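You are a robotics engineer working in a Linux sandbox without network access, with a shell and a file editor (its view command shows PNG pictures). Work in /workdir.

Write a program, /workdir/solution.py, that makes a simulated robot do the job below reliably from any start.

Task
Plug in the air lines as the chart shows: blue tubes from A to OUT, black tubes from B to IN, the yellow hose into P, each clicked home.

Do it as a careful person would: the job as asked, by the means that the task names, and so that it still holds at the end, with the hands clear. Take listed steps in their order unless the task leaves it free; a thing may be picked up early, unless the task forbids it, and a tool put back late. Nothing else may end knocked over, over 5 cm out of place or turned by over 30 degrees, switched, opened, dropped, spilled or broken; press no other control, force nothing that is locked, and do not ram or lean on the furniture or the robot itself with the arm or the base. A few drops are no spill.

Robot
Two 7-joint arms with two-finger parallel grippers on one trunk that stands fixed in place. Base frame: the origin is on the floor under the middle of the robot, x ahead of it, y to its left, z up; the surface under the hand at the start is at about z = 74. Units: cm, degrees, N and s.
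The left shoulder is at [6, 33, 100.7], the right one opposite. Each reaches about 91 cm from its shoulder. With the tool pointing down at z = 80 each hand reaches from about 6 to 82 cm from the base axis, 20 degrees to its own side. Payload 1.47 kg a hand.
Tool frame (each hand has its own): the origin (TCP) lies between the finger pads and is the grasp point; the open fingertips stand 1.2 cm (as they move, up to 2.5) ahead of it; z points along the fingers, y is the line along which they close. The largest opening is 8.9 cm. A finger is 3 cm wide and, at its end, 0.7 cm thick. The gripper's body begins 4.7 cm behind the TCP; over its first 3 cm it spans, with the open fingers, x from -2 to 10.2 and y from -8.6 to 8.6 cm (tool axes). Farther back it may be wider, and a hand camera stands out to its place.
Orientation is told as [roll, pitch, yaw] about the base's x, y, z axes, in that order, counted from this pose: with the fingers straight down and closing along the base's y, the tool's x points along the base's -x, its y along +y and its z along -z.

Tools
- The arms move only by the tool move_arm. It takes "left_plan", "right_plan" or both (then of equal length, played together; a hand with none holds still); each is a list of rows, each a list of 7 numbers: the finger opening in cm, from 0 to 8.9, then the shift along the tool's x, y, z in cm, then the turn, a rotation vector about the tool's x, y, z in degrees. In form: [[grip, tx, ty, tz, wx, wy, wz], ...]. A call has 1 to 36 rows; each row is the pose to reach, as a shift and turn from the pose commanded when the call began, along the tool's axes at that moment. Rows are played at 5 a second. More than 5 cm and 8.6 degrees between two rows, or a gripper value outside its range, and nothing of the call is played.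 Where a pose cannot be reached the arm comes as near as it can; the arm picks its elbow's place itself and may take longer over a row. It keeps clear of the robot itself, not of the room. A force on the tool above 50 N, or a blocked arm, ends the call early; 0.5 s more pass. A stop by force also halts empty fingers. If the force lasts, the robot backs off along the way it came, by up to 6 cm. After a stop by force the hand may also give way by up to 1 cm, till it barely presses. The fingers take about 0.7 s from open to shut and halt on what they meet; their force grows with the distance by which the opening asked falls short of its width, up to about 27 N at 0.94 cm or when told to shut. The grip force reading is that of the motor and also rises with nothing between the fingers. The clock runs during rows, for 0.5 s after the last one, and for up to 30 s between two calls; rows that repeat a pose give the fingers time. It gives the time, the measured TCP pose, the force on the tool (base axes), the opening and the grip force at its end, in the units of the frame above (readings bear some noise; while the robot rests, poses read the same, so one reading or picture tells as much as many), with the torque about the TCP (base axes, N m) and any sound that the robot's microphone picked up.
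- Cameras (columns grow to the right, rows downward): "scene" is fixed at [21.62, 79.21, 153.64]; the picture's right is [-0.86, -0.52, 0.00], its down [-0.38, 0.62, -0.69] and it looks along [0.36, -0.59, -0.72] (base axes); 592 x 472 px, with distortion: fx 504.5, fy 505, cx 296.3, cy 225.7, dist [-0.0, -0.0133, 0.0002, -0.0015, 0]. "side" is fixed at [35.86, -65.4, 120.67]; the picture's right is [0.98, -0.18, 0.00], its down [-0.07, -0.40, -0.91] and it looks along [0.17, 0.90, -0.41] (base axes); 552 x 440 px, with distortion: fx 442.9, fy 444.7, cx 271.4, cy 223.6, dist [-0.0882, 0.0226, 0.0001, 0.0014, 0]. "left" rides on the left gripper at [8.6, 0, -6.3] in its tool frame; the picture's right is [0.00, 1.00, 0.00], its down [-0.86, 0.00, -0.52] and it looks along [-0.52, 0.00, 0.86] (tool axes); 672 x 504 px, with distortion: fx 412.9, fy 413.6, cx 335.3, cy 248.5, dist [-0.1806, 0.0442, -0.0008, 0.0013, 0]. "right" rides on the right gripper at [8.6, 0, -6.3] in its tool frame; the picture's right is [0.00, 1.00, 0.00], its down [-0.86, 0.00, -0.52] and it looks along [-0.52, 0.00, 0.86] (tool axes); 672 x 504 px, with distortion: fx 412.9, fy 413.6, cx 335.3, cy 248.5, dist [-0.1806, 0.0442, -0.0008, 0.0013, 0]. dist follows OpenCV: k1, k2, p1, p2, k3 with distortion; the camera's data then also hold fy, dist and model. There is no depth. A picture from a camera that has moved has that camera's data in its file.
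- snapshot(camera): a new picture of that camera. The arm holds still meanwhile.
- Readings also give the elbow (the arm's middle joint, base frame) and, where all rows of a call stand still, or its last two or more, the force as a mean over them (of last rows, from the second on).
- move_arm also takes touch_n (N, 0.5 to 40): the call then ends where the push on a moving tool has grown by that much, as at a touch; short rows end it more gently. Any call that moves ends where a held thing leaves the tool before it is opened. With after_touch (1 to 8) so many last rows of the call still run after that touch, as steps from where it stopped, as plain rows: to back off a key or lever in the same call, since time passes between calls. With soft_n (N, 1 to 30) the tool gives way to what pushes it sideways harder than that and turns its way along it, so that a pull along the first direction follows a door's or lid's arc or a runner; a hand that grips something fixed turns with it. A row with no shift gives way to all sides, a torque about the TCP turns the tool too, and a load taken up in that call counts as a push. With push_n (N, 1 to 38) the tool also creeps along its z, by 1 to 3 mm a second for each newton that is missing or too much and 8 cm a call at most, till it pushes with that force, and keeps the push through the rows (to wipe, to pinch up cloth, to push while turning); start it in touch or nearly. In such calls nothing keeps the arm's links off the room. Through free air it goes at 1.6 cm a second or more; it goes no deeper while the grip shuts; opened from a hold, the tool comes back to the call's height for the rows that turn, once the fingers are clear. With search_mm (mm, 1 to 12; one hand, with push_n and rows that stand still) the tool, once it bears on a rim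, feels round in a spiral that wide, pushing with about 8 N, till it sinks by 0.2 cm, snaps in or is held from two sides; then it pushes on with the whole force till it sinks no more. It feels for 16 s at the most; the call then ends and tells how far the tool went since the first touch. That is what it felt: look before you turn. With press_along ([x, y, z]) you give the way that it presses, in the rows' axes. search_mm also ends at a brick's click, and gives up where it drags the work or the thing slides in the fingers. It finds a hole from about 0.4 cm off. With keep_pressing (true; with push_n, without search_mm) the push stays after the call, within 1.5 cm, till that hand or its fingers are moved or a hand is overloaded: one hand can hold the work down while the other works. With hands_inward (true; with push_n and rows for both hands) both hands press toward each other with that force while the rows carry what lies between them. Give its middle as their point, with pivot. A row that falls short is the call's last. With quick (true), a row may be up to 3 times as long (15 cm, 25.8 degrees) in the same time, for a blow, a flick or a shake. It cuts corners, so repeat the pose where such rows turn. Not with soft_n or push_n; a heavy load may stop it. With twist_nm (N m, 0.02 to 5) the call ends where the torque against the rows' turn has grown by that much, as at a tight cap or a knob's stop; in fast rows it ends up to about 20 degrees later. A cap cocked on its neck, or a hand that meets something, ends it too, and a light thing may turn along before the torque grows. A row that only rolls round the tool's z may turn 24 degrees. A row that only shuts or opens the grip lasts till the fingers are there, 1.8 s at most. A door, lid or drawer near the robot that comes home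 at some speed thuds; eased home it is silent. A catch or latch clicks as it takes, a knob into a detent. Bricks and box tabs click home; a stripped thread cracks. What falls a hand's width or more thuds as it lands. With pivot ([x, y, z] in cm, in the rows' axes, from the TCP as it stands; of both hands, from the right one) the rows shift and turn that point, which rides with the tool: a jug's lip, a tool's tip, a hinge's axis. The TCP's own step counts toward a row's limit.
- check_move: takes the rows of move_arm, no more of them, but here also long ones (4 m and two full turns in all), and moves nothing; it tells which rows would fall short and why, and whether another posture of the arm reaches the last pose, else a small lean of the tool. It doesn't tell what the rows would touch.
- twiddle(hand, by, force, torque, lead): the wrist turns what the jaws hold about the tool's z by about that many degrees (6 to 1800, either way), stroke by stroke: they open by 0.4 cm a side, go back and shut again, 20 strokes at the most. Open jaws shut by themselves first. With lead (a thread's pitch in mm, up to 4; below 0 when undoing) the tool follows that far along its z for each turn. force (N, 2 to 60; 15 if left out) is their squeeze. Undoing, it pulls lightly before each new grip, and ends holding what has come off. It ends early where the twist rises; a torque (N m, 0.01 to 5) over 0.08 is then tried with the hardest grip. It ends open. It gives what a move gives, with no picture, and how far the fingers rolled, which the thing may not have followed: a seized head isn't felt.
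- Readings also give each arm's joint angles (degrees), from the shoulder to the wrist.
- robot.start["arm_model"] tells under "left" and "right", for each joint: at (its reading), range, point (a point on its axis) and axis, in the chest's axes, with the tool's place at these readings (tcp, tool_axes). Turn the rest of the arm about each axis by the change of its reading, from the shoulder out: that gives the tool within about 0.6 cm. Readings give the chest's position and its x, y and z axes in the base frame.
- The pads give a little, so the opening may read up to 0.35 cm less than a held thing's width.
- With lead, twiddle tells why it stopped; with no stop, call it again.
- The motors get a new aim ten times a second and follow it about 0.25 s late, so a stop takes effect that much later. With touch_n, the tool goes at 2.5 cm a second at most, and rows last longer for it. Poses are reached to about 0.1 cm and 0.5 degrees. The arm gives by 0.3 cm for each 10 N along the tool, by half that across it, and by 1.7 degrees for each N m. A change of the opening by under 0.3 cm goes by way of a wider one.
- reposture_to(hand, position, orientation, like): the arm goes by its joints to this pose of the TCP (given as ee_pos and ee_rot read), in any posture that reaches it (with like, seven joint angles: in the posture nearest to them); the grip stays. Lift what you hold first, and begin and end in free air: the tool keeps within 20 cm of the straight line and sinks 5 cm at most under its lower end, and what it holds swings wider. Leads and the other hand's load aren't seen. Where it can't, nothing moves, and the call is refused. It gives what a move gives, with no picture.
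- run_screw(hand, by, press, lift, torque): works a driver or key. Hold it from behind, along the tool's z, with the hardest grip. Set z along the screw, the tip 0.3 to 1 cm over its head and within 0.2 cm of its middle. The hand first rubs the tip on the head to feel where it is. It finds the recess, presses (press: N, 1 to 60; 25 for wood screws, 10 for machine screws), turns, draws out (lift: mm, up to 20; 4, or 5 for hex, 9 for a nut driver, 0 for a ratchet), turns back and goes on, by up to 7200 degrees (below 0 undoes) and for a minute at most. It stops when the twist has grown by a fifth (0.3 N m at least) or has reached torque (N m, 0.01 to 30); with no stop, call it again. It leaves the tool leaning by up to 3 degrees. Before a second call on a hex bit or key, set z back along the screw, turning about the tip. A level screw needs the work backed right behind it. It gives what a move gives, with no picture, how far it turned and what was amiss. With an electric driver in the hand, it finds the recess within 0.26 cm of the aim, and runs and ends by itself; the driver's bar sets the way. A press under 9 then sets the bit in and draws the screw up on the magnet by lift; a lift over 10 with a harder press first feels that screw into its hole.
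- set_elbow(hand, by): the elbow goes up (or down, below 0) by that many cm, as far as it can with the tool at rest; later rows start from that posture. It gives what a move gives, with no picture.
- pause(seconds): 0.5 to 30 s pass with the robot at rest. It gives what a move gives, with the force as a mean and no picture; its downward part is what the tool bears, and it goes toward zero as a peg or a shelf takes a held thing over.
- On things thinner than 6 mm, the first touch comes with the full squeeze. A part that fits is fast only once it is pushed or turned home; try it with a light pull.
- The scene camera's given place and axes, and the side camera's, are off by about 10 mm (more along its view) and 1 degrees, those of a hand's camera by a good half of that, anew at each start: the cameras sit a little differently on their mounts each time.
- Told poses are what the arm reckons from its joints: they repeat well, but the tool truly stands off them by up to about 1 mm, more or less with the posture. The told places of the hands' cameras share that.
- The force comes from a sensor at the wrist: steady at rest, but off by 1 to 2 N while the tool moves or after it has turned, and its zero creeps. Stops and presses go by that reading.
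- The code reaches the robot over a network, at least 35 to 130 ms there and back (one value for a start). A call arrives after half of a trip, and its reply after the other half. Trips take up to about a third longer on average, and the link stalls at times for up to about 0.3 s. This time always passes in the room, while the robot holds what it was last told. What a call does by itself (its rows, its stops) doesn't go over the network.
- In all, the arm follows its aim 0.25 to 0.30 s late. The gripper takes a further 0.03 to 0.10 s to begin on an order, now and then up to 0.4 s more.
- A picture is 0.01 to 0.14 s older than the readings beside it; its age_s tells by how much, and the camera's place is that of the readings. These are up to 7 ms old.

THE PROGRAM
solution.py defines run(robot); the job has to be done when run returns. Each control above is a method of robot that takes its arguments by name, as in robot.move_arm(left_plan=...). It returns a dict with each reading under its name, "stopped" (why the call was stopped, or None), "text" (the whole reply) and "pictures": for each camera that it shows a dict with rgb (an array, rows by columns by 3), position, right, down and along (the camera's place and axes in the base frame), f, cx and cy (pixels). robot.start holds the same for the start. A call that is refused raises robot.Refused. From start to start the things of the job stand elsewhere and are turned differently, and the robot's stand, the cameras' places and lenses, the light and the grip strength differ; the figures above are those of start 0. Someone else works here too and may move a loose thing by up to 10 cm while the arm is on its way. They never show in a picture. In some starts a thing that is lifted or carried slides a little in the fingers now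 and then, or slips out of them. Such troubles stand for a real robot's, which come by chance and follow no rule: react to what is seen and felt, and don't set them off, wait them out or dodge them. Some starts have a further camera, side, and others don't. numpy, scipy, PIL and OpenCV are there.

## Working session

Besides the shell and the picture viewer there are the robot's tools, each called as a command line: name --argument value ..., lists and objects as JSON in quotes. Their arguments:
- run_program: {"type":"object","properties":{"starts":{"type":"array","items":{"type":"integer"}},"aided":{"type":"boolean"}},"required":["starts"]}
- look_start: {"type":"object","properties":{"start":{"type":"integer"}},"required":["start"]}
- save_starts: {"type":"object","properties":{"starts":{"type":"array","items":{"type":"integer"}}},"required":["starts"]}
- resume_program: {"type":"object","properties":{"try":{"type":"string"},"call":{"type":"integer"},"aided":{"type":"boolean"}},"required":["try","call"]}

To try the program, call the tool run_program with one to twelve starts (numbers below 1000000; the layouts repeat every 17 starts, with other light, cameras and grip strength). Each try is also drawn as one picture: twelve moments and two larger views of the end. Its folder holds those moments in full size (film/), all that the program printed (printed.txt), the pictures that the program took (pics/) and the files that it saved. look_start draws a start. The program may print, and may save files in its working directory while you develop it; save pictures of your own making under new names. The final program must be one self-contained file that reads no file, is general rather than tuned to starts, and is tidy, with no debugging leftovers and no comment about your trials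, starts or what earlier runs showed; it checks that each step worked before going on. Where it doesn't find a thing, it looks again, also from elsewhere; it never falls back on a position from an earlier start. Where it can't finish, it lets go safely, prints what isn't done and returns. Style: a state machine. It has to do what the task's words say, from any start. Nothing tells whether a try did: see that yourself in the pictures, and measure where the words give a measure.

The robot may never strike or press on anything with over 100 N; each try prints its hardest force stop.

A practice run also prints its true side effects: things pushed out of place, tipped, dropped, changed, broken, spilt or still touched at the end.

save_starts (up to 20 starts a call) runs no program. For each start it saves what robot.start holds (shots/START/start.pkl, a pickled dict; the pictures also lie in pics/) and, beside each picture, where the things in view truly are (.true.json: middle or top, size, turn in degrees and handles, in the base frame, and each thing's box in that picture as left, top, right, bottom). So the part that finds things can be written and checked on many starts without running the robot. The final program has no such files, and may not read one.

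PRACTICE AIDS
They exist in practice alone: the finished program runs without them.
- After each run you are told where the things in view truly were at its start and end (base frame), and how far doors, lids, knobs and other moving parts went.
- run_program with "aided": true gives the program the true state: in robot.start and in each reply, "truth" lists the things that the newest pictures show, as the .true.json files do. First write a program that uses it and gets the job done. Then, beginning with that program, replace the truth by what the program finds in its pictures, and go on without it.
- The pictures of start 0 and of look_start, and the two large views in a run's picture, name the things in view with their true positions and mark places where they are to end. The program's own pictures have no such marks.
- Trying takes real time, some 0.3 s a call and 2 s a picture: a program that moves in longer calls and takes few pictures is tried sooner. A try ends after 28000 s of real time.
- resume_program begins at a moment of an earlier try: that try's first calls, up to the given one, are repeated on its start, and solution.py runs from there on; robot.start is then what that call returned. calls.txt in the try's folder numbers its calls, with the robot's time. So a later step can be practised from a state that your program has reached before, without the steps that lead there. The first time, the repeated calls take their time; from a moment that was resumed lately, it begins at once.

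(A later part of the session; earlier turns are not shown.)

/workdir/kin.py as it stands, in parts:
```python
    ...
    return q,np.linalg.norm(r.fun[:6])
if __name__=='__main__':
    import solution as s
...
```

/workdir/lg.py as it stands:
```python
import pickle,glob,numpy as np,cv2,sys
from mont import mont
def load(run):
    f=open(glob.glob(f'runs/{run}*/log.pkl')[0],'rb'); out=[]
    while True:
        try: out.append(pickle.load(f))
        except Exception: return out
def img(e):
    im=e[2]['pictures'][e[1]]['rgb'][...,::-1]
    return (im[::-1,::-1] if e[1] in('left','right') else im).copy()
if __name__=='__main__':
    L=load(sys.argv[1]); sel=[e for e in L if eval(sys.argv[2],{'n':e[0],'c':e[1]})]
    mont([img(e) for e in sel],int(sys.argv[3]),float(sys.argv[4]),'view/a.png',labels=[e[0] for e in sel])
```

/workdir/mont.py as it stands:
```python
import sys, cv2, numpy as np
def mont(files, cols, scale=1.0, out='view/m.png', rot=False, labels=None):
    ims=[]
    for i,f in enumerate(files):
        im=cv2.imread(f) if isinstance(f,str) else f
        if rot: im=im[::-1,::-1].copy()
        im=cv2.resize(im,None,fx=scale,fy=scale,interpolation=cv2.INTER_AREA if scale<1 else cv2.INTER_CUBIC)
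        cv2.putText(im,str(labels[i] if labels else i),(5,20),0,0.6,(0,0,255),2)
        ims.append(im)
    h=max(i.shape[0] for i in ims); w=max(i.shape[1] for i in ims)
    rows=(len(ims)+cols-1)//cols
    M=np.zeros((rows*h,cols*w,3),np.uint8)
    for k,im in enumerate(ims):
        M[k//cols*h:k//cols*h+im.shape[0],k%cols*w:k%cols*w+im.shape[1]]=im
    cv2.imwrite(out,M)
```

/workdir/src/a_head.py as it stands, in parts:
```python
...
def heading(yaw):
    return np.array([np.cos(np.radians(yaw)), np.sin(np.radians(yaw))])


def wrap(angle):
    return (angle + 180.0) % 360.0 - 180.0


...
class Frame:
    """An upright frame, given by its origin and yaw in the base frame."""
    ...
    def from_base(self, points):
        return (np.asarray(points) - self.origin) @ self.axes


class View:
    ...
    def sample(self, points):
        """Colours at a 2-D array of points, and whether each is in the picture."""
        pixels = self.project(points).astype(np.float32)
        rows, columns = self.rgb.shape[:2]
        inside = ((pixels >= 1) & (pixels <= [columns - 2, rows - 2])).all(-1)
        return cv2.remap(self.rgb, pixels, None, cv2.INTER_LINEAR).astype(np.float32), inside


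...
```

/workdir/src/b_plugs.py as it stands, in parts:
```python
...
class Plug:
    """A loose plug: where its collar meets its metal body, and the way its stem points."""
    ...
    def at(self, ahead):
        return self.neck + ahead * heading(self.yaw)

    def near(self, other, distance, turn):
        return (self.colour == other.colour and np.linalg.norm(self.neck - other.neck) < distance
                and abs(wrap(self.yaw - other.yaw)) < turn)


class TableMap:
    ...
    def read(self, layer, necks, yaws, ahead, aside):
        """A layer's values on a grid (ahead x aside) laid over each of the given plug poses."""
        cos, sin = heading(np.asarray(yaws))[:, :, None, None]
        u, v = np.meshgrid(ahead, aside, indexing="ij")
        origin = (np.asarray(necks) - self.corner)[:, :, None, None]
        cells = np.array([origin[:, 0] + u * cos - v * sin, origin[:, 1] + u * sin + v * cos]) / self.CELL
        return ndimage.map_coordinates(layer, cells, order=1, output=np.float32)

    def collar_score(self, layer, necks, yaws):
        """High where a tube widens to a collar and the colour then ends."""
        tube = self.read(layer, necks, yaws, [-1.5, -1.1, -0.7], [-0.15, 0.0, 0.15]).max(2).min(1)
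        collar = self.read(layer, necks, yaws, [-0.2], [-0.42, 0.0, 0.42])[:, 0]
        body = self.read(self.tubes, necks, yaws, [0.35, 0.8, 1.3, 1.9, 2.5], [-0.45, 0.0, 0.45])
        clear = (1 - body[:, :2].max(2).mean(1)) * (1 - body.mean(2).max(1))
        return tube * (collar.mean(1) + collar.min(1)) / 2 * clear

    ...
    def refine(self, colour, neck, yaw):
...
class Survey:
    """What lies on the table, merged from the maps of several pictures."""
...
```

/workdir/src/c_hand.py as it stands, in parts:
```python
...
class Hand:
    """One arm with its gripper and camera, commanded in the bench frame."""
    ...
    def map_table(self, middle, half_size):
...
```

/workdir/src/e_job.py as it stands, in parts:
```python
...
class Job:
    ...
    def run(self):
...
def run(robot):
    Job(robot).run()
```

```bash
cd /workdir; cat runs/012_start1/printed.txt | cut -c1-200; python3 sh.py 012_start5 19 220 -t | cut -c1-330; grep -n "out of reach" -B4 runs/012_start5/dev.txt | cut -c1-330 | head -40
```

```text
pick: the black plug does not show where it was seen
pick: the blue plug does not show where it was seen
All air lines are plugged in.
bench [59.92  9.96 74.08] -0.04 [array([ 0.14,  0.01, -0.73, -0.95, -0.18,  0.02]), array([-0.59,  0.17,  1.49,  0.24,  0.02, -0.1 ])]
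== SURVEY  # 19
  #21 snap left  blu(-22,-22,0.7|-88,90) blu(-24,23,0.7|92,90) bla(-18,-9,0.7|-85,90) bla(-22,36,0.7|95,90) blu(-4,-15,0.7|-90,90) blu(-4,30,0.7|90,90) bla(-8,-11,0.7|-89,90) bla(-8,33,0.7|91,90) yel(-3,-29,0.8|6,90)
  #23 snap left  
  #25 snap left  
seen [('blue', [-22.2, -21.8], -88, 0.88), ('blue', [-4.0, -15.0], -92, 0.85), ('blue', [-3.7, 29.4], 90, 0.84), ('black', [-7.9, -11.3], -90, 0.84), ('black', [-18.3, -8.4], -86, 0.77), ('black', [-8.5, 33.2], 90, 0.73), ('blue', [-24.0, 22.7], 92, 0.71), ('yellow', [-2.9, -29.4], 3, 0.66), ('black', [-22.2, 35.7], 96, 0.63)]
== CHOOSE  # 25
grip right ('yellow', [-2.9, -29.4], 3, 0.66) 1.05 0 0 room 0.97 strain 0.03 -> ('yellow', [-26.1, -30.0], 15, 0.66) depth 0.0
== PICK  # 25
  #28 snap right  
grip right ('yellow', [-2.9, -29.2], 6, 0.75) 1.05 0 0 room 0.84 strain 0.11 -> ('yellow', [-26.1, -30.0], 15, 0.66) depth -0.19
== PUT_DOWN  # 32
== SURVEY  # 36
  thud at 37
  #39 snap left  yel(-18,-27,0.8|58,90)
  #41 snap left  
  #43 snap left  
seen [('blue', [-22.1, -21.9], -88, 0.88), ('blue', [-4.0, -14.9], -92, 0.84), ('blue', [-3.7, 29.4], 90, 0.83), ('yellow', [-18.3, -27.3], 58, 0.82), ('black', [-7.7, -11.3], -90, 0.82), ('black', [-18.3, -8.8], -86, 0.8), ('blue', [-24.0, 22.8], 92, 0.72), ('black', [-8.5, 33.3], 90, 0.69), ('black', [-22.2, 35.8], 94, 0.63)]
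== CHOOSE  # 43
grip left ('yellow', [-18.3, -27.3], 58, 0.82) 1.05 0 0 room 0.84 strain 0.0 -> ('yellow', [-26.1, -28.5], 15, 0.82) depth -0.19
== PICK  # 43
  #45 snap left  
grip left ('yellow', [-18.6, -27.1], 58, 0.74) 1.05 0 0 room 0.71 strain 0.0 -> ('yellow', [-26.1, -28.5], 15, 0.82) depth -0.07
== PUT_DOWN  # 49
== SURVEY  # 53
  thud at 54
  #55 snap left  yel(-25,-26,0.8|75,90)
  #57 snap left  
  #59 snap left  
seen [('yellow', [-24.6, -26.0], 75, 0.85), ('blue', [-22.1, -21.8], -88, 0.85), ('blue', [-3.7, 29.5], 90, 0.82), ('blue', [-4.0, -15.0], -92, 0.81), ('black', [-7.7, -11.3], -90, 0.8), ('black', [-18.3, -8.4], -86, 0.79), ('blue', [-23.9, 22.7], 92, 0.7), ('black', [-8.5, 33.2], 90, 0.68), ('black', [-22.2, 35.8], 94, 0.64)]
== CHOOSE  # 59
grip left ('black', [-8.5, 33.2], 90, 0.68) 1.05 0 0 room 0.95 strain 0.0 -> ('black', [-12.0, 48.0], 90, 0.68) depth -0.07
== PICK  # 59
  #61 snap left  
grip left ('black', [-8.3, 33.2], 90, 0.56) 1.05 0 0 room 0.85 strain 0.0 -> ('black', [-12.0, 48.0], 90, 0.68) depth 0.03
== PUT_DOWN  # 65
== SURVEY  # 69
  #71 snap left  bla(-8,3,0.7|-83,90) bla(-12,48,0.7|91,90)
  #73 snap left  
  #75 snap left  
seen [('blue', [-22.2, -21.8], -88, 0.88), ('yellow', [-24.7, -26.0], 75, 0.84), ('blue', [-3.9, -15.0], -90, 0.84), ('black', [-8.1, 3.4], -84, 0.83), ('blue', [-3.7, 29.5], 90, 0.82), ('black', [-18.3, -8.8], -86, 0.77), ('blue', [-24.0, 22.8], 92, 0.76), ('black', [-22.2, 35.8], 94, 0.65), ('black', [-12.2, 48.0], 90, 0.64)]
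== CHOOSE  # 75
grip left ('blue', [-22.2, -21.8], -88, 0.88) 1.05 0.0 0.0 room 1.0 strain 0.53 -> 2A depth 0.03
== PICK  # 75
  #78 snap left  
grip left ('blue', [-22.1, -21.9], -88, 0.75) 1.05 0.0 0.0 room 0.93 strain 0.53 -> 2A depth 0.04
== LAY_OUT  # 82
!! Setback('the left arm did not get there (out of reach)')
== RECOVER  # 84
== SURVEY  # 92
  #94 snap left  blu(-27,-4,0.7|-164,89) blu(-0,-23,0.9|-88,83) bla(-18,-9,0.7|-84,90)
  #96 snap left  
  #98 snap left  
  #100 snap left  
  #102 snap left  
  #104 snap left  
seen [('blue', [-4.1, -15.4], -92, 0.9), ('black', [-8.1, 3.7], -84, 0.87), ('blue', [-27.4, -4.3], -165, 0.87), ('yellow', [-24.7, -26.0], 75, 0.85), ('blue', [-3.7, 29.5], 90, 0.83), ('black', [-18.2, -8.8], -84, 0.81), ('blue', [-0.5, -22.7], -104, 0.79), ('black', [-22.2, 35.9], 96, 0.66), ('black', [-12.1, 48.2], 90, 0.64),
== CHOOSE  # 104
grip left ('blue', [-4.1, -15.4], -92, 0.9) 1.05 180 0 room 0.85 strain 0.0 -> ('blue', [-11.1, -15.4], -92, 0.9) depth 0.04
== PICK  # 104
  #106 snap left  
grip left ('blue', [-4.1, -15.4], -93, 0.63) 1.05 180 0 room 0.82 strain 0.0 -> ('blue', [-11.1, -15.4], -92, 0.9) depth 0.07
== PUT_DOWN  # 110
== SURVEY  # 114
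  #116 snap left  blu(-32,-0,0.7|-175,90) blu(-0,-23,0.7|-76,89) blu(-11,-15,0.7|-98,90) blu(-3,28,0.7|84,90)
  #118 snap left  
  #120 snap left  
seen [('blue', [-0.7, -22.6], -80, 0.89), ('yellow', [-24.7, -26.0], 75, 0.85), ('blue', [-11.3, -15.1], -98, 0.84), ('black', [-8.1, 3.4], -82, 0.83), ('black', [-18.2, -8.7], -84, 0.81), ('blue', [-32.1, -0.3], -176, 0.81), ('blue', [-3.3, 28.3], 82, 0.79), ('black', [-22.2, 35.9], 96, 0.67), ('black', [-12.3, 47.9], 90, 0.61)
== CHOOSE  # 120
grip left ('blue', [-11.3, -15.1], -98, 0.84) 1.05 0.0 0.0 room 0.95 strain 0.0 -> 2A depth 0.07
== PICK  # 120
  #123 snap left  
grip left ('blue', [-11.1, -15.4], -96, 0.69) 1.05 0.0 0.0 room 0.8 strain 0.0 -> 2A depth 0.05
== LAY_OUT  # 127
!! Setback('the left arm did not get there (out of reach)')
== RECOVER  # 129
== SURVEY  # 137
  #139 snap left  blu(-32,5,0.7|-135,90) blu(-0,0,0.7|-77,90) bla(-18,-9,0.7|-83,90) blu(-16,-7,0.7|132,90) blu(-4,10,1.0|146,73) bla(-8,3,0.7|-81,90)
  #141 snap left  
  #143 snap left  
  #145 snap left  
  #147 snap left  
  #149 snap left  
seen [('blue', [-3.7, 9.5], 108, 0.91), ('blue', [-16.7, -7.3], 130, 0.88), ('blue', [-0.6, 0.3], -78, 0.86), ('yellow', [-24.7, -26.1], 75, 0.85), ('black', [-8.2, 3.6], -84, 0.82), ('blue', [-32.0, 5.1], -134, 0.77), ('black', [-18.3, -8.4], -84, 0.76), ('black', [-22.2, 35.9], 94, 0.67), ('black', [-12.1, 47.8], 90, 0.65)]
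== CHOOSE  # 149
grip left ('blue', [-32.0, 5.1], -134, 0.77) 1.05 0.0 0.0 room 0.58 strain 0.0 -> 2A depth 0.05
== PICK  # 149
  #151 snap left  
grip left ('blue', [-31.9, 4.9], -134, 0.74) 1.05 0.0 0.0 room 0.78 strain 0.0 -> 2A depth -0.01
== LAY_OUT  # 155
landing [-21.5 -40.1]
  #160 snap left  blu(-5,-10,9.9|-1,93) blu(-24,-42,0.7|-91,90) blu(-5,9,1.0|144,73)
== INSERT  # 160
== SURVEY  # 167
  #170 snap right  blu(-1,-10,5.8|0,90) blu(-24,-42,0.7|-98,90) blu(-5,9,1.0|144,74)
seen [('blue', [-23.8, -42.0], -98, 0.84)]
== CHOOSE  # 170
grip right ('blue', [-23.8, -42.0], -98, 0.84) 1.05 0.0 0.0 room 1.05 strain 0.0 -> lifter OUT depth -0.01
== PICK  # 170
  #172 snap right  
grip right ('blue', [-23.8, -42.0], -98, 0.88) 1.05 0.0 0.0 room 1.05 strain 0.0 -> lifter OUT depth -0.02
== CARRY  # 176
  #178 snap right  blu(-5,-21,9.9|0,90)
== INSERT  # 178
== SURVEY  # 185
  #188 snap left  blu(-1,-10,5.8|-1,91) blu(-1,-21,5.8|0,90)
  #190 snap left  
  #192 snap left  
seen [('yellow', [-24.7, -26.0], 75, 0.84), ('blue', [-5.2, 9.4], 128, 0.83), ('black', [-8.4, 3.4], -82, 0.77), ('black', [-22.2, 35.9], 94, 0.64), ('black', [-12.3, 47.8], 90, 0.62), ('blue', [-16.6, -6.9], 129, 0.61), ('black', [-18.4, -8.4], -86, 0.61)]
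== CHOOSE  # 192
grip left ('blue', [-5.2, 9.4], 128, 0.83) 1.05 0 -24 room 0.62 strain 0.0 -> ('blue', [-13.7, 0.4], 128, 0.83) depth -0.02
== PICK  # 192
  #194 snap left  
!! Setback('the blue plug does not show where it was seen')
== RECOVER  # 194
== SURVEY  # 198
  #200 snap left  
  #202 snap left  
  #204 snap left  
  #206 snap left  
  #208 snap left  
  #210 snap left  
seen [('blue', [-16.7, -7.3], 130, 0.9), ('yellow', [-24.8, -26.1], 75, 0.84), ('blue', [-5.2, 9.3], 126, 0.84), ('black', [-8.3, 3.4], -86, 0.78), ('black', [-22.2, 35.9], 94, 0.67), ('black', [-12.1, 47.9], 90, 0.65), ('black', [-18.3, -8.5], -84, 0.63)]
== CHOOSE  # 210
grip left ('blue', [-16.7, -7.3], 130, 0.9) 1.05 0 0 room 0.05 strain 0.0 -> ('blue', [-13.7, 0.2], 130, 0.9) depth -0.02
== PICK  # 210
  #212 snap left  
!! Setback('the blue plug does not show where it was seen')
== RECOVER  # 212
== SURVEY  # 216
  #218 snap left  
  #220 snap left  
111-  #82 t=156.3 real=242 l n=3 [37.8, -11.05, 76.62] [0.3, 0.3, -88.4] F [-0.05, 0.03, 0.27] w 1.36 28.7 q [30, 34, 26, 110, -22, 41, 161]  
112-grip left ('blue', [-22.1, -21.9], -88, 0.75) 1.05 0.0 0.0 room 0.93 strain 0.53 -> 2A depth 0.04
113-== LAY_OUT []
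114-  #83 t=162.3 real=254 l n=25 [37.17, 15.08, 124.74] [-0.3, 0.0, -88.4] F [0.1, 0.2, -0.4] w 1.36 27.9 q [9, -13, 16, 82, 4, 110, 118]  
115:  #84 t=166.4 real=265 l n=25 [39.83, -0.17, 124.68] [-12.4, 4.5, -177.9] F [-0.1, -0.2, -0.4] w 1.4 28.2 q [45, 32, 26, 22, -32, 135, 49]  {'left hand out of reach, approached as far as the arm can': 'row 16 (row 16: the arm is stretched; short by 0.7 cm and 3.0 degrees)'}
116:!! Setback('the left arm did not get there (out of reach)')
--
172-  #127 t=247.3 real=380 l n=3 [48.85, -4.49, 76.63] [0.0, -0.1, -96.1] F [0.02, -0.06, 0.48] w 1.4 27.5 q [7, 43, 40, 102, -36, 48, 148]  
173-grip left ('blue', [-11.1, -15.4], -96, 0.69) 1.05 0.0 0.0 room 0.8 strain 0.0 -> 2A depth 0.05
174-== LAY_OUT []
175-  #128 t=253.2 real=394 l n=25 [45.8, 21.17, 124.89] [0.0, 0.3, -96.1] F [-0.1, 0.0, -0.9] w 1.36 27.8 q [-25, -2, 40, 70, 1, 111, 100]  
176:  #129 t=257.5 real=403 l n=25 [44.62, 2.7, 124.62] [-12.9, 4.6, 174.5] F [0.2, -0.5, -0.8] w 1.4 27.9 q [36, 33, 37, 22, -41, 132, 37]  {'left hand out of reach, approached as far as the arm can': 'row 16 (row 16: the arm is stretched; short by 0.8 cm and 3.0 degrees)'}
177:!! Setback('the left arm did not get there (out of reach)')
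```

View /workdir/runs/012_start1/film.png

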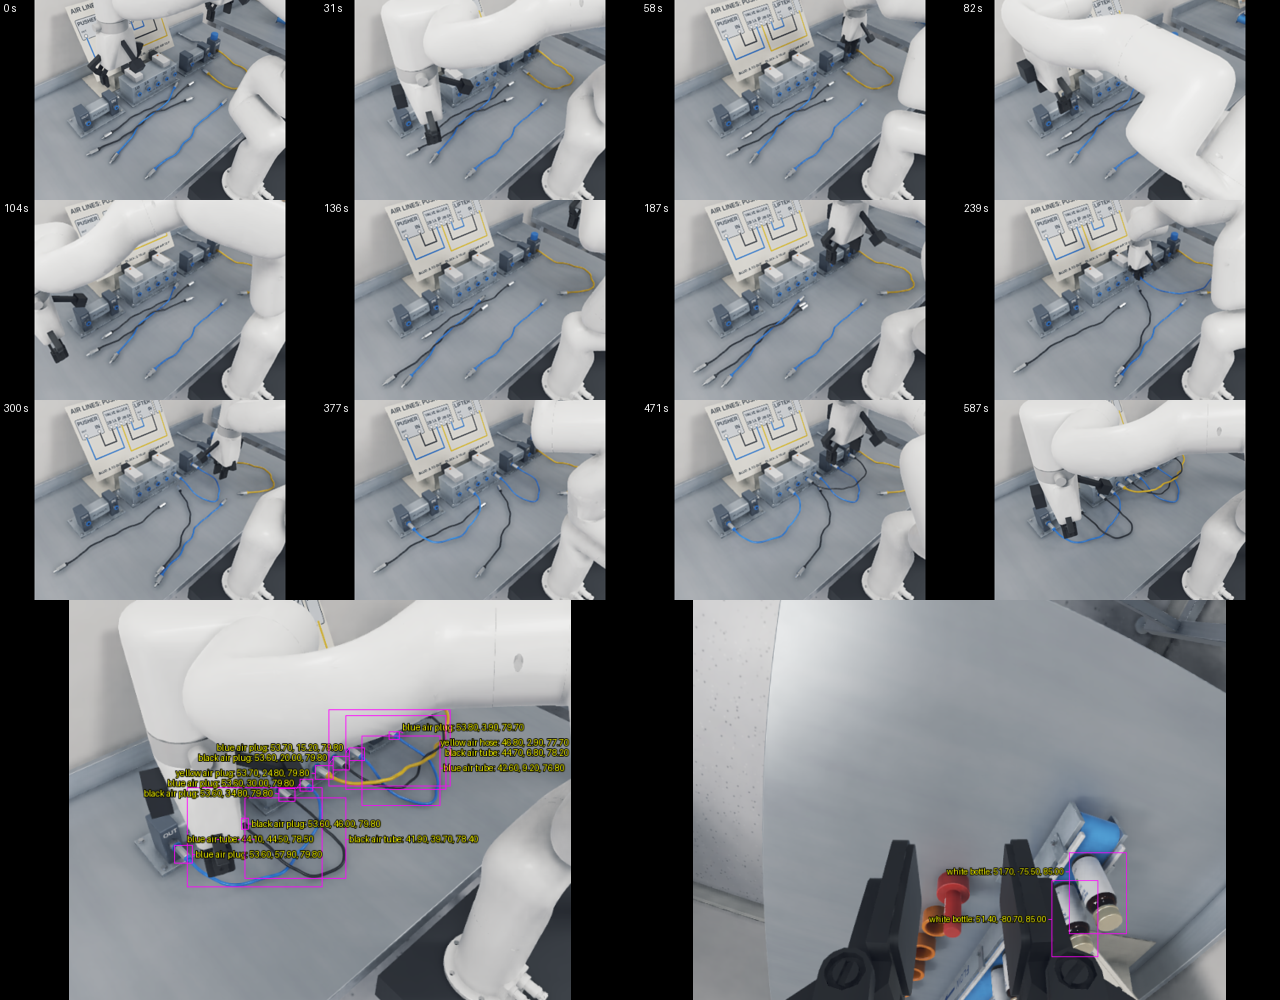

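```bash
cd /workdir && python3 sh.py 012_start1 19 200 -t | cut -c1-300 | grep -B5 -A1 '!!'; python3 sh.py 012_start5 215 400 | cut -c1-250 | grep -o 'grip.*depth\|PICK  # [0-9]*' | head -30; python3 - <<'EOF'
import lg,re
from mont import mont
ims=[];lab=[]
for run in('012_start1','012_start5'):
    L=lg.load(run+'/../'+run) if 0 else None
    import pickle
    f=open(f'runs/{run}/log.pkl','rb'); E={}
    while True:
        try: e=pickle.load(f); E[e[0]]=e
        except Exception: break
    lines=open(f'runs/{run}/dev.txt').read().split('\n')
    for i,l in enumerate(lines):
        if 'does not show' in l:
            n=int(re.match(r'\s+#(\d+)',lines[i-1]).group(1)); ims.append(lg.img(E[n])); lab.append(f'{run[4:]} {n}')
mont(ims[:6],3,0.8,'view/a.png',labels=lab[:6])
EOF
```

```text
grip left ('blue', [-5.3, 9.4], 128, 0.84) 1.05 0 -24 room 0.21 strain 0.0 -> ('blue', [-13.7, 0.4], 128, 0.84) depth
PICK  # 228
grip left ('blue', [-16.7, -7.3], 130, 0.9) -2.4 0 0 room 0.07 strain 0.0 -> ('blue', [-13.7, 0.2], 130, 0.9) depth
PICK  # 246
grip left ('blue', [-16.7, -7.3], 130, 0.9) 1.05 0 0 room 0.06 strain 0.0 -> ('blue', [-13.7, 0.2], 130, 0.9) depth
PICK  # 264
grip left ('blue', [-5.2, 9.4], 128, 0.83) 1.05 0 -24 room 0.14 strain 0.0 -> ('blue', [-13.7, 0.4], 128, 0.83) depth
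PICK  # 282
grip left ('blue', [-16.7, -7.4], 132, 0.9) -2.4 0 0 room 0.03 strain 0.0 -> ('blue', [-13.7, 0.1], 132, 0.9) depth
PICK  # 300
grip left ('blue', [-16.6, -7.4], 132, 0.9) 1.05 0 0 room 0.01 strain 0.0 -> ('blue', [-13.6, 0.1], 132, 0.9) depth
PICK  # 318
grip left ('blue', [-16.7, -7.3], 130, 0.9) -2.4 0 0 room 0.04 strain 0.0 -> ('blue', [-25.7, -5.8], 130, 0.9) depth
PICK  # 336
grip left ('blue', [-16.7, -7.3], 130, 0.9) -2.4 0 0 room 0.09 strain 0.0 -> 1A depth
```

View /workdir/view/a.png

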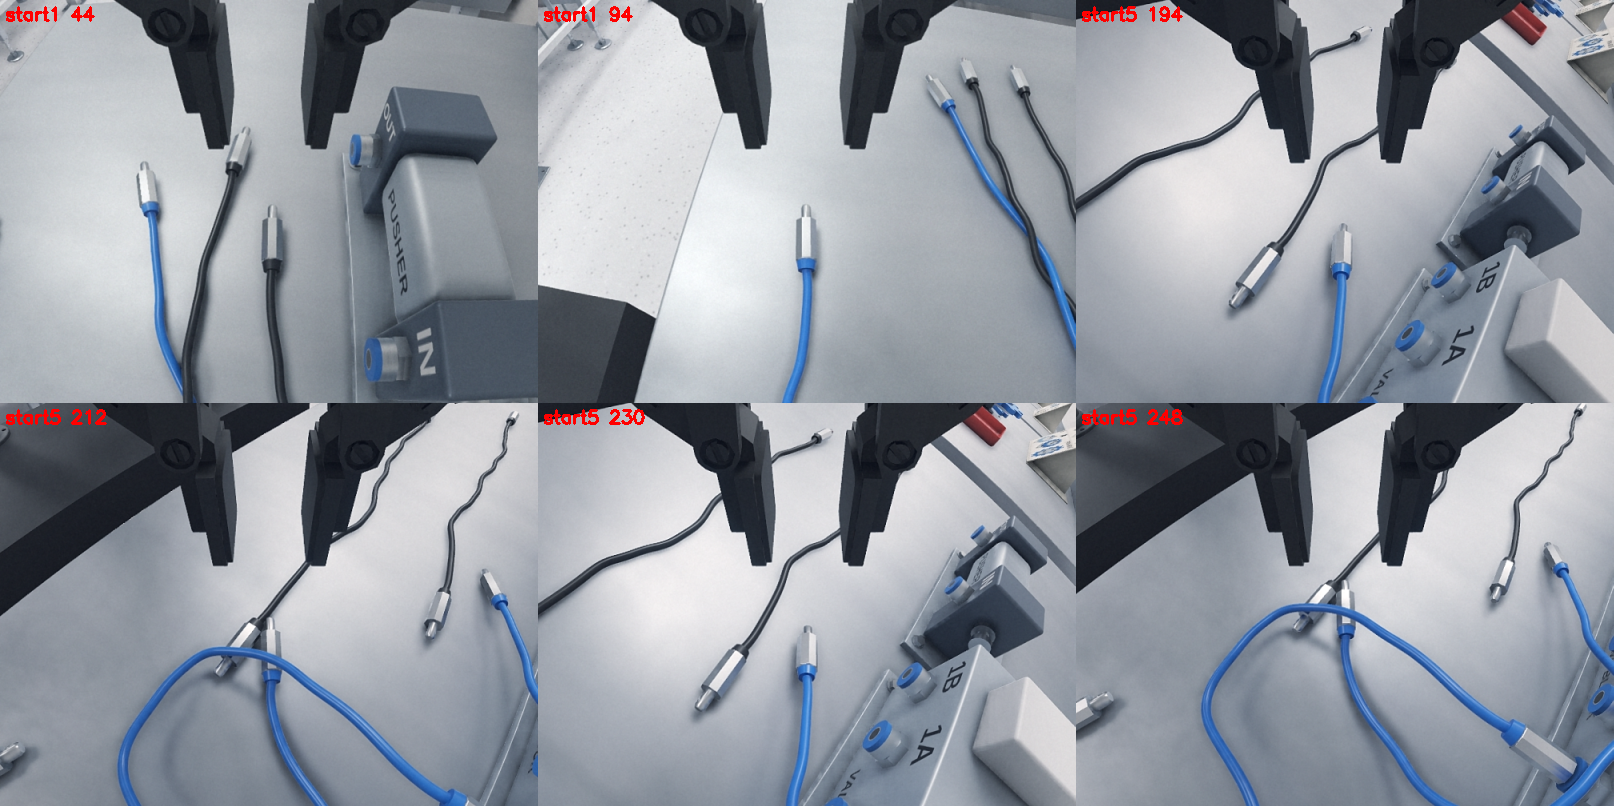

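```bash
cd /workdir && cat > cu.py <<'EOF'
# close-up dataset from the dev logs
import pickle,glob,re,ast,numpy as np,solution as s,sys
def entries(run):
    f=open(f'{run}/log.pkl','rb'); E={}
    while True:
        try: e=pickle.load(f); E[e[0]]=e
        except Exception: return E
def hand_of(e):
    class Rb: start=e[2]
    H=s.Hand(Rb,e[1]); H.frame=s.Frame(e[3]['origin'],e[3]['yaw']); H.camera_error=e[3]['errors'][e[1]]
    H.picture=lambda:e[2]['pictures'][e[1]]
    return H
def truth(e,H):
    out=[]
    for t in e[2].get('truth',[]):
        if 'plug' in t['name']:
            c=H.frame.from_base(t['centre']); yaw=t['yaw']+90+(180 if t['tilt']>90.01 and 0 else 0)
            out.append((t['name'].split()[0],c,s.wrap(yaw),t['tilt']))
    return out
def closeups(pattern):
    for run in sorted(glob.glob(f'runs/{pattern}')):
        E=entries(run); lines=open(f'{run}/dev.txt').read().split('\n'); prior=None; pick=False
        for l in lines:
            if l.startswith('grip') and not pick: prior=ast.literal_eval(l[l.index('('):l.index(')')+1])
            if l.startswith('=='): pick='PICK' in l
            m=re.match(r'\s+#(\d+) snap',l)
            if m and pick:
                e=E[int(m.group(1))]; H=hand_of(e)
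                p=s.Plug(prior[0],np.array(prior[1])-1.95*s.heading(prior[2]),prior[2],prior[3])
                yield run[5:],e,H,p
if __name__=='__main__':
    import cv2
    from mont import mont
    ims=[];lab=[]
    for run,e,H,p in closeups(sys.argv[1]):
        T=H.map_table(p.at(1.0),(9.0,9.0))
        t=min((t for t in truth(e,H) if t[0]==p.colour),key=lambda t:np.linalg.norm(t[1][:2]-p.at(1.95)))
        ty=t[2] if abs(s.wrap(t[2]-p.yaw))<90 else s.wrap(t[2]+180)
        q=T.refine(p.colour,p.neck+0.0,p.yaw); q=T.refine(p.colour,q.neck,q.yaw)
        d=q.at(1.95)-t[1][:2]
        cs=T.collar_score(T.layers[p.colour],[q.neck+0.65*((q.neck-T.view.centre[:2])@s.heading(q.yaw)/T.view.centre[2])*s.heading(q.yaw)],[q.yaw])[0]
        print(run,e[0],p.colour,f'score {q.score:.2f} collar {cs:.2f} err along {d@s.heading(ty):.2f} aside {d@s.heading(ty+90):.2f} yaw {s.wrap(q.yaw-ty):.1f} z {t[1][2]:.1f}')
        if q.score<0.45:
            u,v=np.meshgrid(np.arange(6,-3,-0.05),np.arange(2.5,-2.5,-0.05),indexing='ij')
            P=p.neck+u[...,None]*s.heading(p.yaw)+v[...,None]*s.heading(p.yaw+90)
            rgb=T.view.sample(np.dstack([P,np.full(u.shape,0.75)]))[0][...,::-1].astype(np.uint8)
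            L=np.dstack([T.read(T.layers[c],[p.neck],[p.yaw],u[:,0],v[0])[0] for c in s.COLOURS])
            ims.append(np.hstack([rgb,(L*255).astype(np.uint8)])); lab.append(f'{run[9:]} {e[0]} {q.score:.2f}')
    mont(ims,6,1.3,'view/a.png',labels=lab)
EOF
python3 cu.py '01[12]*' | awk '{print}' | sort -k5 -n | head -60
```

```text
012_start5 284 blue score 0.03 collar 0.14 err along -0.27 aside -0.67 yaw -40.0 z 0.9
012_start5 212 blue score 0.04 collar 0.07 err along -0.25 aside 1.00 yaw 17.5 z 0.6
012_start5 320 blue score 0.04 collar 0.09 err along -0.20 aside 1.02 yaw 18.0 z 0.6
012_start5 266 blue score 0.05 collar 0.10 err along -0.04 aside 0.90 yaw 16.0 z 0.6
012_start5 302 blue score 0.05 collar 0.21 err along -0.18 aside 0.69 yaw 10.5 z 0.6
012_start5 338 blue score 0.06 collar 0.11 err along -0.09 aside 0.86 yaw 16.0 z 0.6
012_start5 248 blue score 0.07 collar 0.16 err along -0.12 aside 0.89 yaw 16.0 z 0.6
012_start5 194 blue score 0.08 collar 0.43 err along 0.02 aside -0.56 yaw -34.0 z 0.9
012_start4 45 black score 0.09 collar 0.13 err along -0.08 aside -0.45 yaw -13.5 z 1.4
012_start5 230 blue score 0.09 collar 0.34 err along 0.25 aside -0.23 yaw -25.0 z 0.9
012_start1 238 black score 0.28 collar 0.89 err along -0.05 aside 0.05 yaw -2.5 z 0.6
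012_start1 257 black score 0.34 collar 0.82 err along -0.13 aside 0.09 yaw -2.5 z 0.6
012_start1 94 blue score 0.38 collar 0.83 err along -0.16 aside 0.08 yaw 0.0 z 0.6
011_start10 44 black score 0.39 collar 0.58 err along -0.24 aside -0.15 yaw 1.0 z 0.6
012_start1 44 black score 0.39 collar 0.64 err along -0.01 aside 0.38 yaw 1.0 z 0.6
012_start5 123 blue score 0.39 collar 0.54 err along -0.12 aside -0.17 yaw -1.5 z 0.6
011_start0 174 black score 0.42 collar 0.82 err along -0.02 aside -0.59 yaw -17.5 z 0.9
012_start1 78 black score 0.43 collar 0.65 err along -0.00 aside 0.39 yaw 0.0 z 0.6
012_start10 60 blue score 0.45 collar 0.62 err along -0.22 aside 0.18 yaw 2.0 z 0.6
012_start4 224 black score 0.46 collar 0.91 err along -0.07 aside 0.03 yaw -0.5 z 0.6
012_start1 112 blue score 0.48 collar 0.93 err along -0.15 aside 0.21 yaw 1.0 z 0.6
011_start10 60 blue score 0.49 collar 0.71 err along -0.22 aside 0.16 yaw 2.0 z 0.6
012_start10 44 black score 0.50 collar 0.72 err along -0.26 aside 0.21 yaw 1.5 z 0.6
012_start1 175 blue score 0.53 collar 0.90 err along -0.08 aside 0.11 yaw 0.5 z 0.6
011_start0 101 blue score 0.55 collar 0.83 err along -0.14 aside -0.24 yaw -1.0 z 0.7
011_start10 115 blue score 0.55 collar 1.00 err along 0.01 aside 0.07 yaw -0.5 z 0.6
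011_start10 152 blue score 0.57 collar 0.79 err along -0.19 aside 0.24 yaw 2.0 z 0.6
012_start5 61 black score 0.57 collar 0.81 err along -0.07 aside 0.05 yaw -1.0 z 0.6
012_start10 118 blue score 0.60 collar 0.81 err along -0.15 aside 0.24 yaw 2.5 z 0.6
012_start5 106 blue score 0.65 collar 0.83 err along 0.25 aside -0.24 yaw -0.5 z 0.6
011_start0 188 black score 0.66 collar 0.88 err along -0.16 aside 0.05 yaw 0.0 z 0.7
011_start0 59 blue score 0.66 collar 0.88 err along -0.00 aside 0.15 yaw 1.0 z 0.7
012_start1 155 blue score 0.66 collar 0.96 err along -0.06 aside -0.15 yaw 0.5 z 0.6
012_start4 205 black score 0.68 collar 0.97 err along -0.06 aside 0.04 yaw 0.0 z 0.6
012_start1 196 black score 0.69 collar 0.94 err along -0.12 aside 0.07 yaw -1.0 z 0.6
012_start4 61 black score 0.69 collar 0.91 err along -0.13 aside 0.39 yaw 3.0 z 0.6
011_start0 210 black score 0.70 collar 0.94 err along -0.02 aside -0.25 yaw -1.5 z 0.7
012_start10 137 blue score 0.70 collar 1.00 err along -0.16 aside -0.14 yaw -1.5 z 0.6
012_start1 62 black score 0.71 collar 0.96 err along -0.02 aside 0.03 yaw -3.0 z 0.6
012_start5 151 blue score 0.72 collar 0.95 err along 0.11 aside 0.26 yaw 1.0 z 0.6
012_start10 102 blue score 0.73 collar 1.00 err along -0.06 aside 0.04 yaw 0.0 z 0.6
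012_start10 200 black score 0.73 collar 0.98 err along -0.11 aside -0.13 yaw -1.0 z 0.6
012_start4 163 black score 0.73 collar 1.00 err along -0.11 aside 0.12 yaw -1.0 z 0.6
011_start0 229 black score 0.74 collar 0.97 err along -0.17 aside -0.17 yaw -1.0 z 0.7
012_start5 45 yellow score 0.74 collar 0.99 err along -0.10 aside 0.18 yaw 0.0 z 0.7
012_start4 28 yellow score 0.75 collar 0.99 err along -0.08 aside 0.03 yaw -1.0 z 0.7
012_start5 28 yellow score 0.75 collar 1.00 err along -0.06 aside -0.07 yaw -1.5 z 0.7
012_start5 78 blue score 0.75 collar 0.99 err along 0.03 aside 0.03 yaw 1.5 z 0.6
012_start1 278 yellow score 0.76 collar 1.00 err along 0.07 aside 0.14 yaw 1.0 z 0.7
011_start0 43 black score 0.77 collar 1.00 err along -0.03 aside 0.04 yaw 0.0 z 0.7
012_start1 28 yellow score 0.77 collar 1.00 err along -0.13 aside 0.05 yaw 1.0 z 0.7
012_start10 219 black score 0.77 collar 1.00 err along -0.17 aside -0.06 yaw 2.0 z 0.6
012_start4 122 blue score 0.77 collar 1.00 err along 0.01 aside 0.13 yaw 0.5 z 0.6
012_start4 245 yellow score 0.77 collar 1.00 err along -0.02 aside 0.27 yaw 2.0 z 0.7
011_start0 141 black score 0.78 collar 1.00 err along -0.14 aside -0.09 yaw -1.5 z 0.7
012_start1 216 black score 0.78 collar 1.00 err along -0.25 aside 0.00 yaw 1.0 z 0.6
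012_start10 158 black score 0.78 collar 1.00 err along -0.26 aside -0.17 yaw -1.0 z 0.6
011_start0 251 yellow score 0.79 collar 1.00 err along 0.03 aside 0.06 yaw -0.5 z 0.8
011_start10 28 yellow score 0.79 collar 1.00 err along 0.05 aside 0.10 yaw -1.0 z 0.7
012_start10 240 yellow score 0.79 collar 1.00 err along 0.01 aside -0.05 yaw -0.5 z 0.7
```

View /workdir/view/a.png

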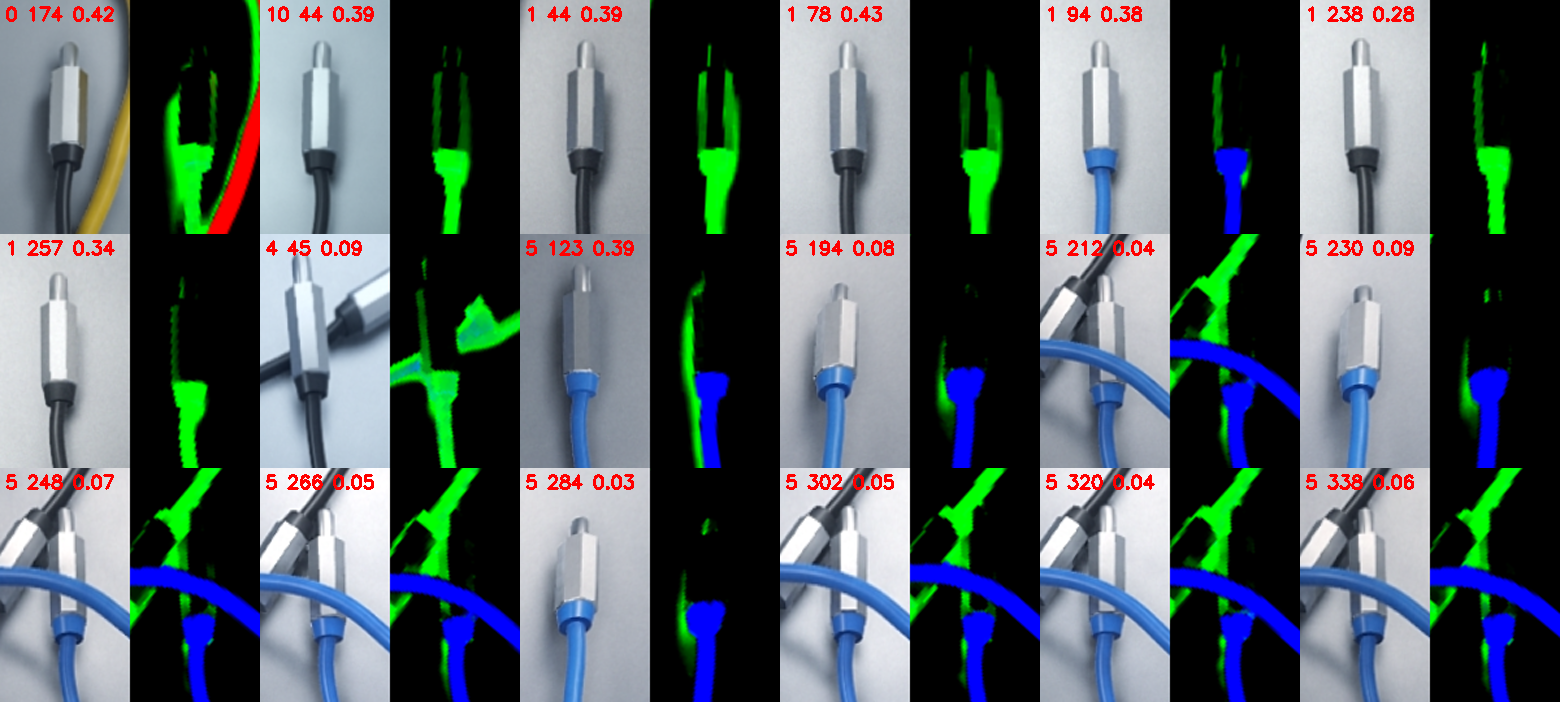

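```bash
cd /workdir && cat > t_cu2.py <<'EOF'
from cu import *
R=[]
for run,e,H,p in closeups(sys.argv[1]):
    T=H.map_table(p.at(1.0),(9.0,9.0))
    t=min((t for t in truth(e,H) if t[0]==p.colour),key=lambda t:np.linalg.norm(t[1][:2]-p.at(1.95)))
    ty=t[2] if abs(s.wrap(t[2]-p.yaw))<90 else s.wrap(t[2]+180)
    q=next((q for q in s.Survey([T],[]).plugs if q.near(p,2,25)),None)
    E=lambda q:[(q.at(1.05)-(t[1][:2]-0.9*s.heading(ty)))@s.heading(ty),(q.at(1.05)-(t[1][:2]-0.9*s.heading(ty)))@s.heading(ty+90),s.wrap(q.yaw-ty)]
    c=T.read(T.layers[p.colour],[p.neck],[p.yaw],[-1.0,-0.4,0.8,1.3,1.8,2.3,2.8],[-0.25,0,0.25])[0]
    R.append(E(p)+(E(q)+[q.score] if q else [np.nan]*4)+[t[1][2],c[:2].max(1).min(),c[2:].max(1).mean()])
    if abs(R[-1][1])>0.25 or abs(R[-1][0])>0.3 or R[-1][-2]<0.9 or R[-1][-1]>0.3: print(run,e[0],p.colour,np.round(R[-1],2))
R=np.array(R); ok=R[:,7]<0.8
np.set_printoptions(precision=2,suppress=True)
print(len(R),np.nanmean(R[ok],0),np.nanstd(R[ok],0),np.nanmax(np.abs(R[ok]),0),sep='\n')
EOF
python3 t_cu2.py '01[12]*'
```

```text
012_start1 78 black [ 0.02  0.26  0.   -0.01  0.4   1.    0.42  0.6   1.    0.16]
012_start1 132 blue [-0.31 -0.03  1.   -0.24 -0.    1.    0.84  0.6   1.    0.  ]
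012_start1 196 black [-0.08  0.28 -1.   -0.13  0.08 -1.    0.69  0.6   1.    0.05]
012_start4 45 black [ 0.15 -0.44 -3.    0.48 -0.03  1.5   0.41  1.44  0.95  0.37]
012_start4 183 black [-0.34 -0.03 -1.   -0.25  0.09 -0.5   0.87  0.64  1.    0.  ]
012_start5 61 black [-0.03  0.27 -1.   -0.08  0.07 -1.    0.57  0.62  1.    0.02]
012_start5 106 blue [ 0.24 -0.26 -2.    0.2  -0.19 -1.5   0.65  0.62  1.    0.  ]
012_start5 212 blue [ 0.09  0.33 -2.     nan   nan   nan   nan  0.62  1.    0.4 ]
012_start5 248 blue [ 0.09  0.33 -2.     nan   nan   nan   nan  0.62  1.    0.4 ]
012_start5 266 blue [ 0.09  0.33 -2.     nan   nan   nan   nan  0.62  1.    0.4 ]
012_start5 302 blue [0.02 0.36 0.    nan  nan  nan  nan 0.62 1.   0.4 ]
012_start5 320 blue [-0.05  0.29  0.     nan   nan   nan   nan  0.62  1.    0.41]
012_start5 338 blue [ 0.09  0.33 -2.     nan   nan   nan   nan  0.62  1.    0.4 ]
75
[-0.07  0.03 -0.16 -0.06  0.05  0.08  0.68  0.63  1.    0.04]
[0.11 0.15 1.28 0.1  0.13 1.45 0.15 0.05 0.   0.12]
[0.34 0.36 3.   0.26 0.4  4.   0.87 0.76 1.   0.41]
```

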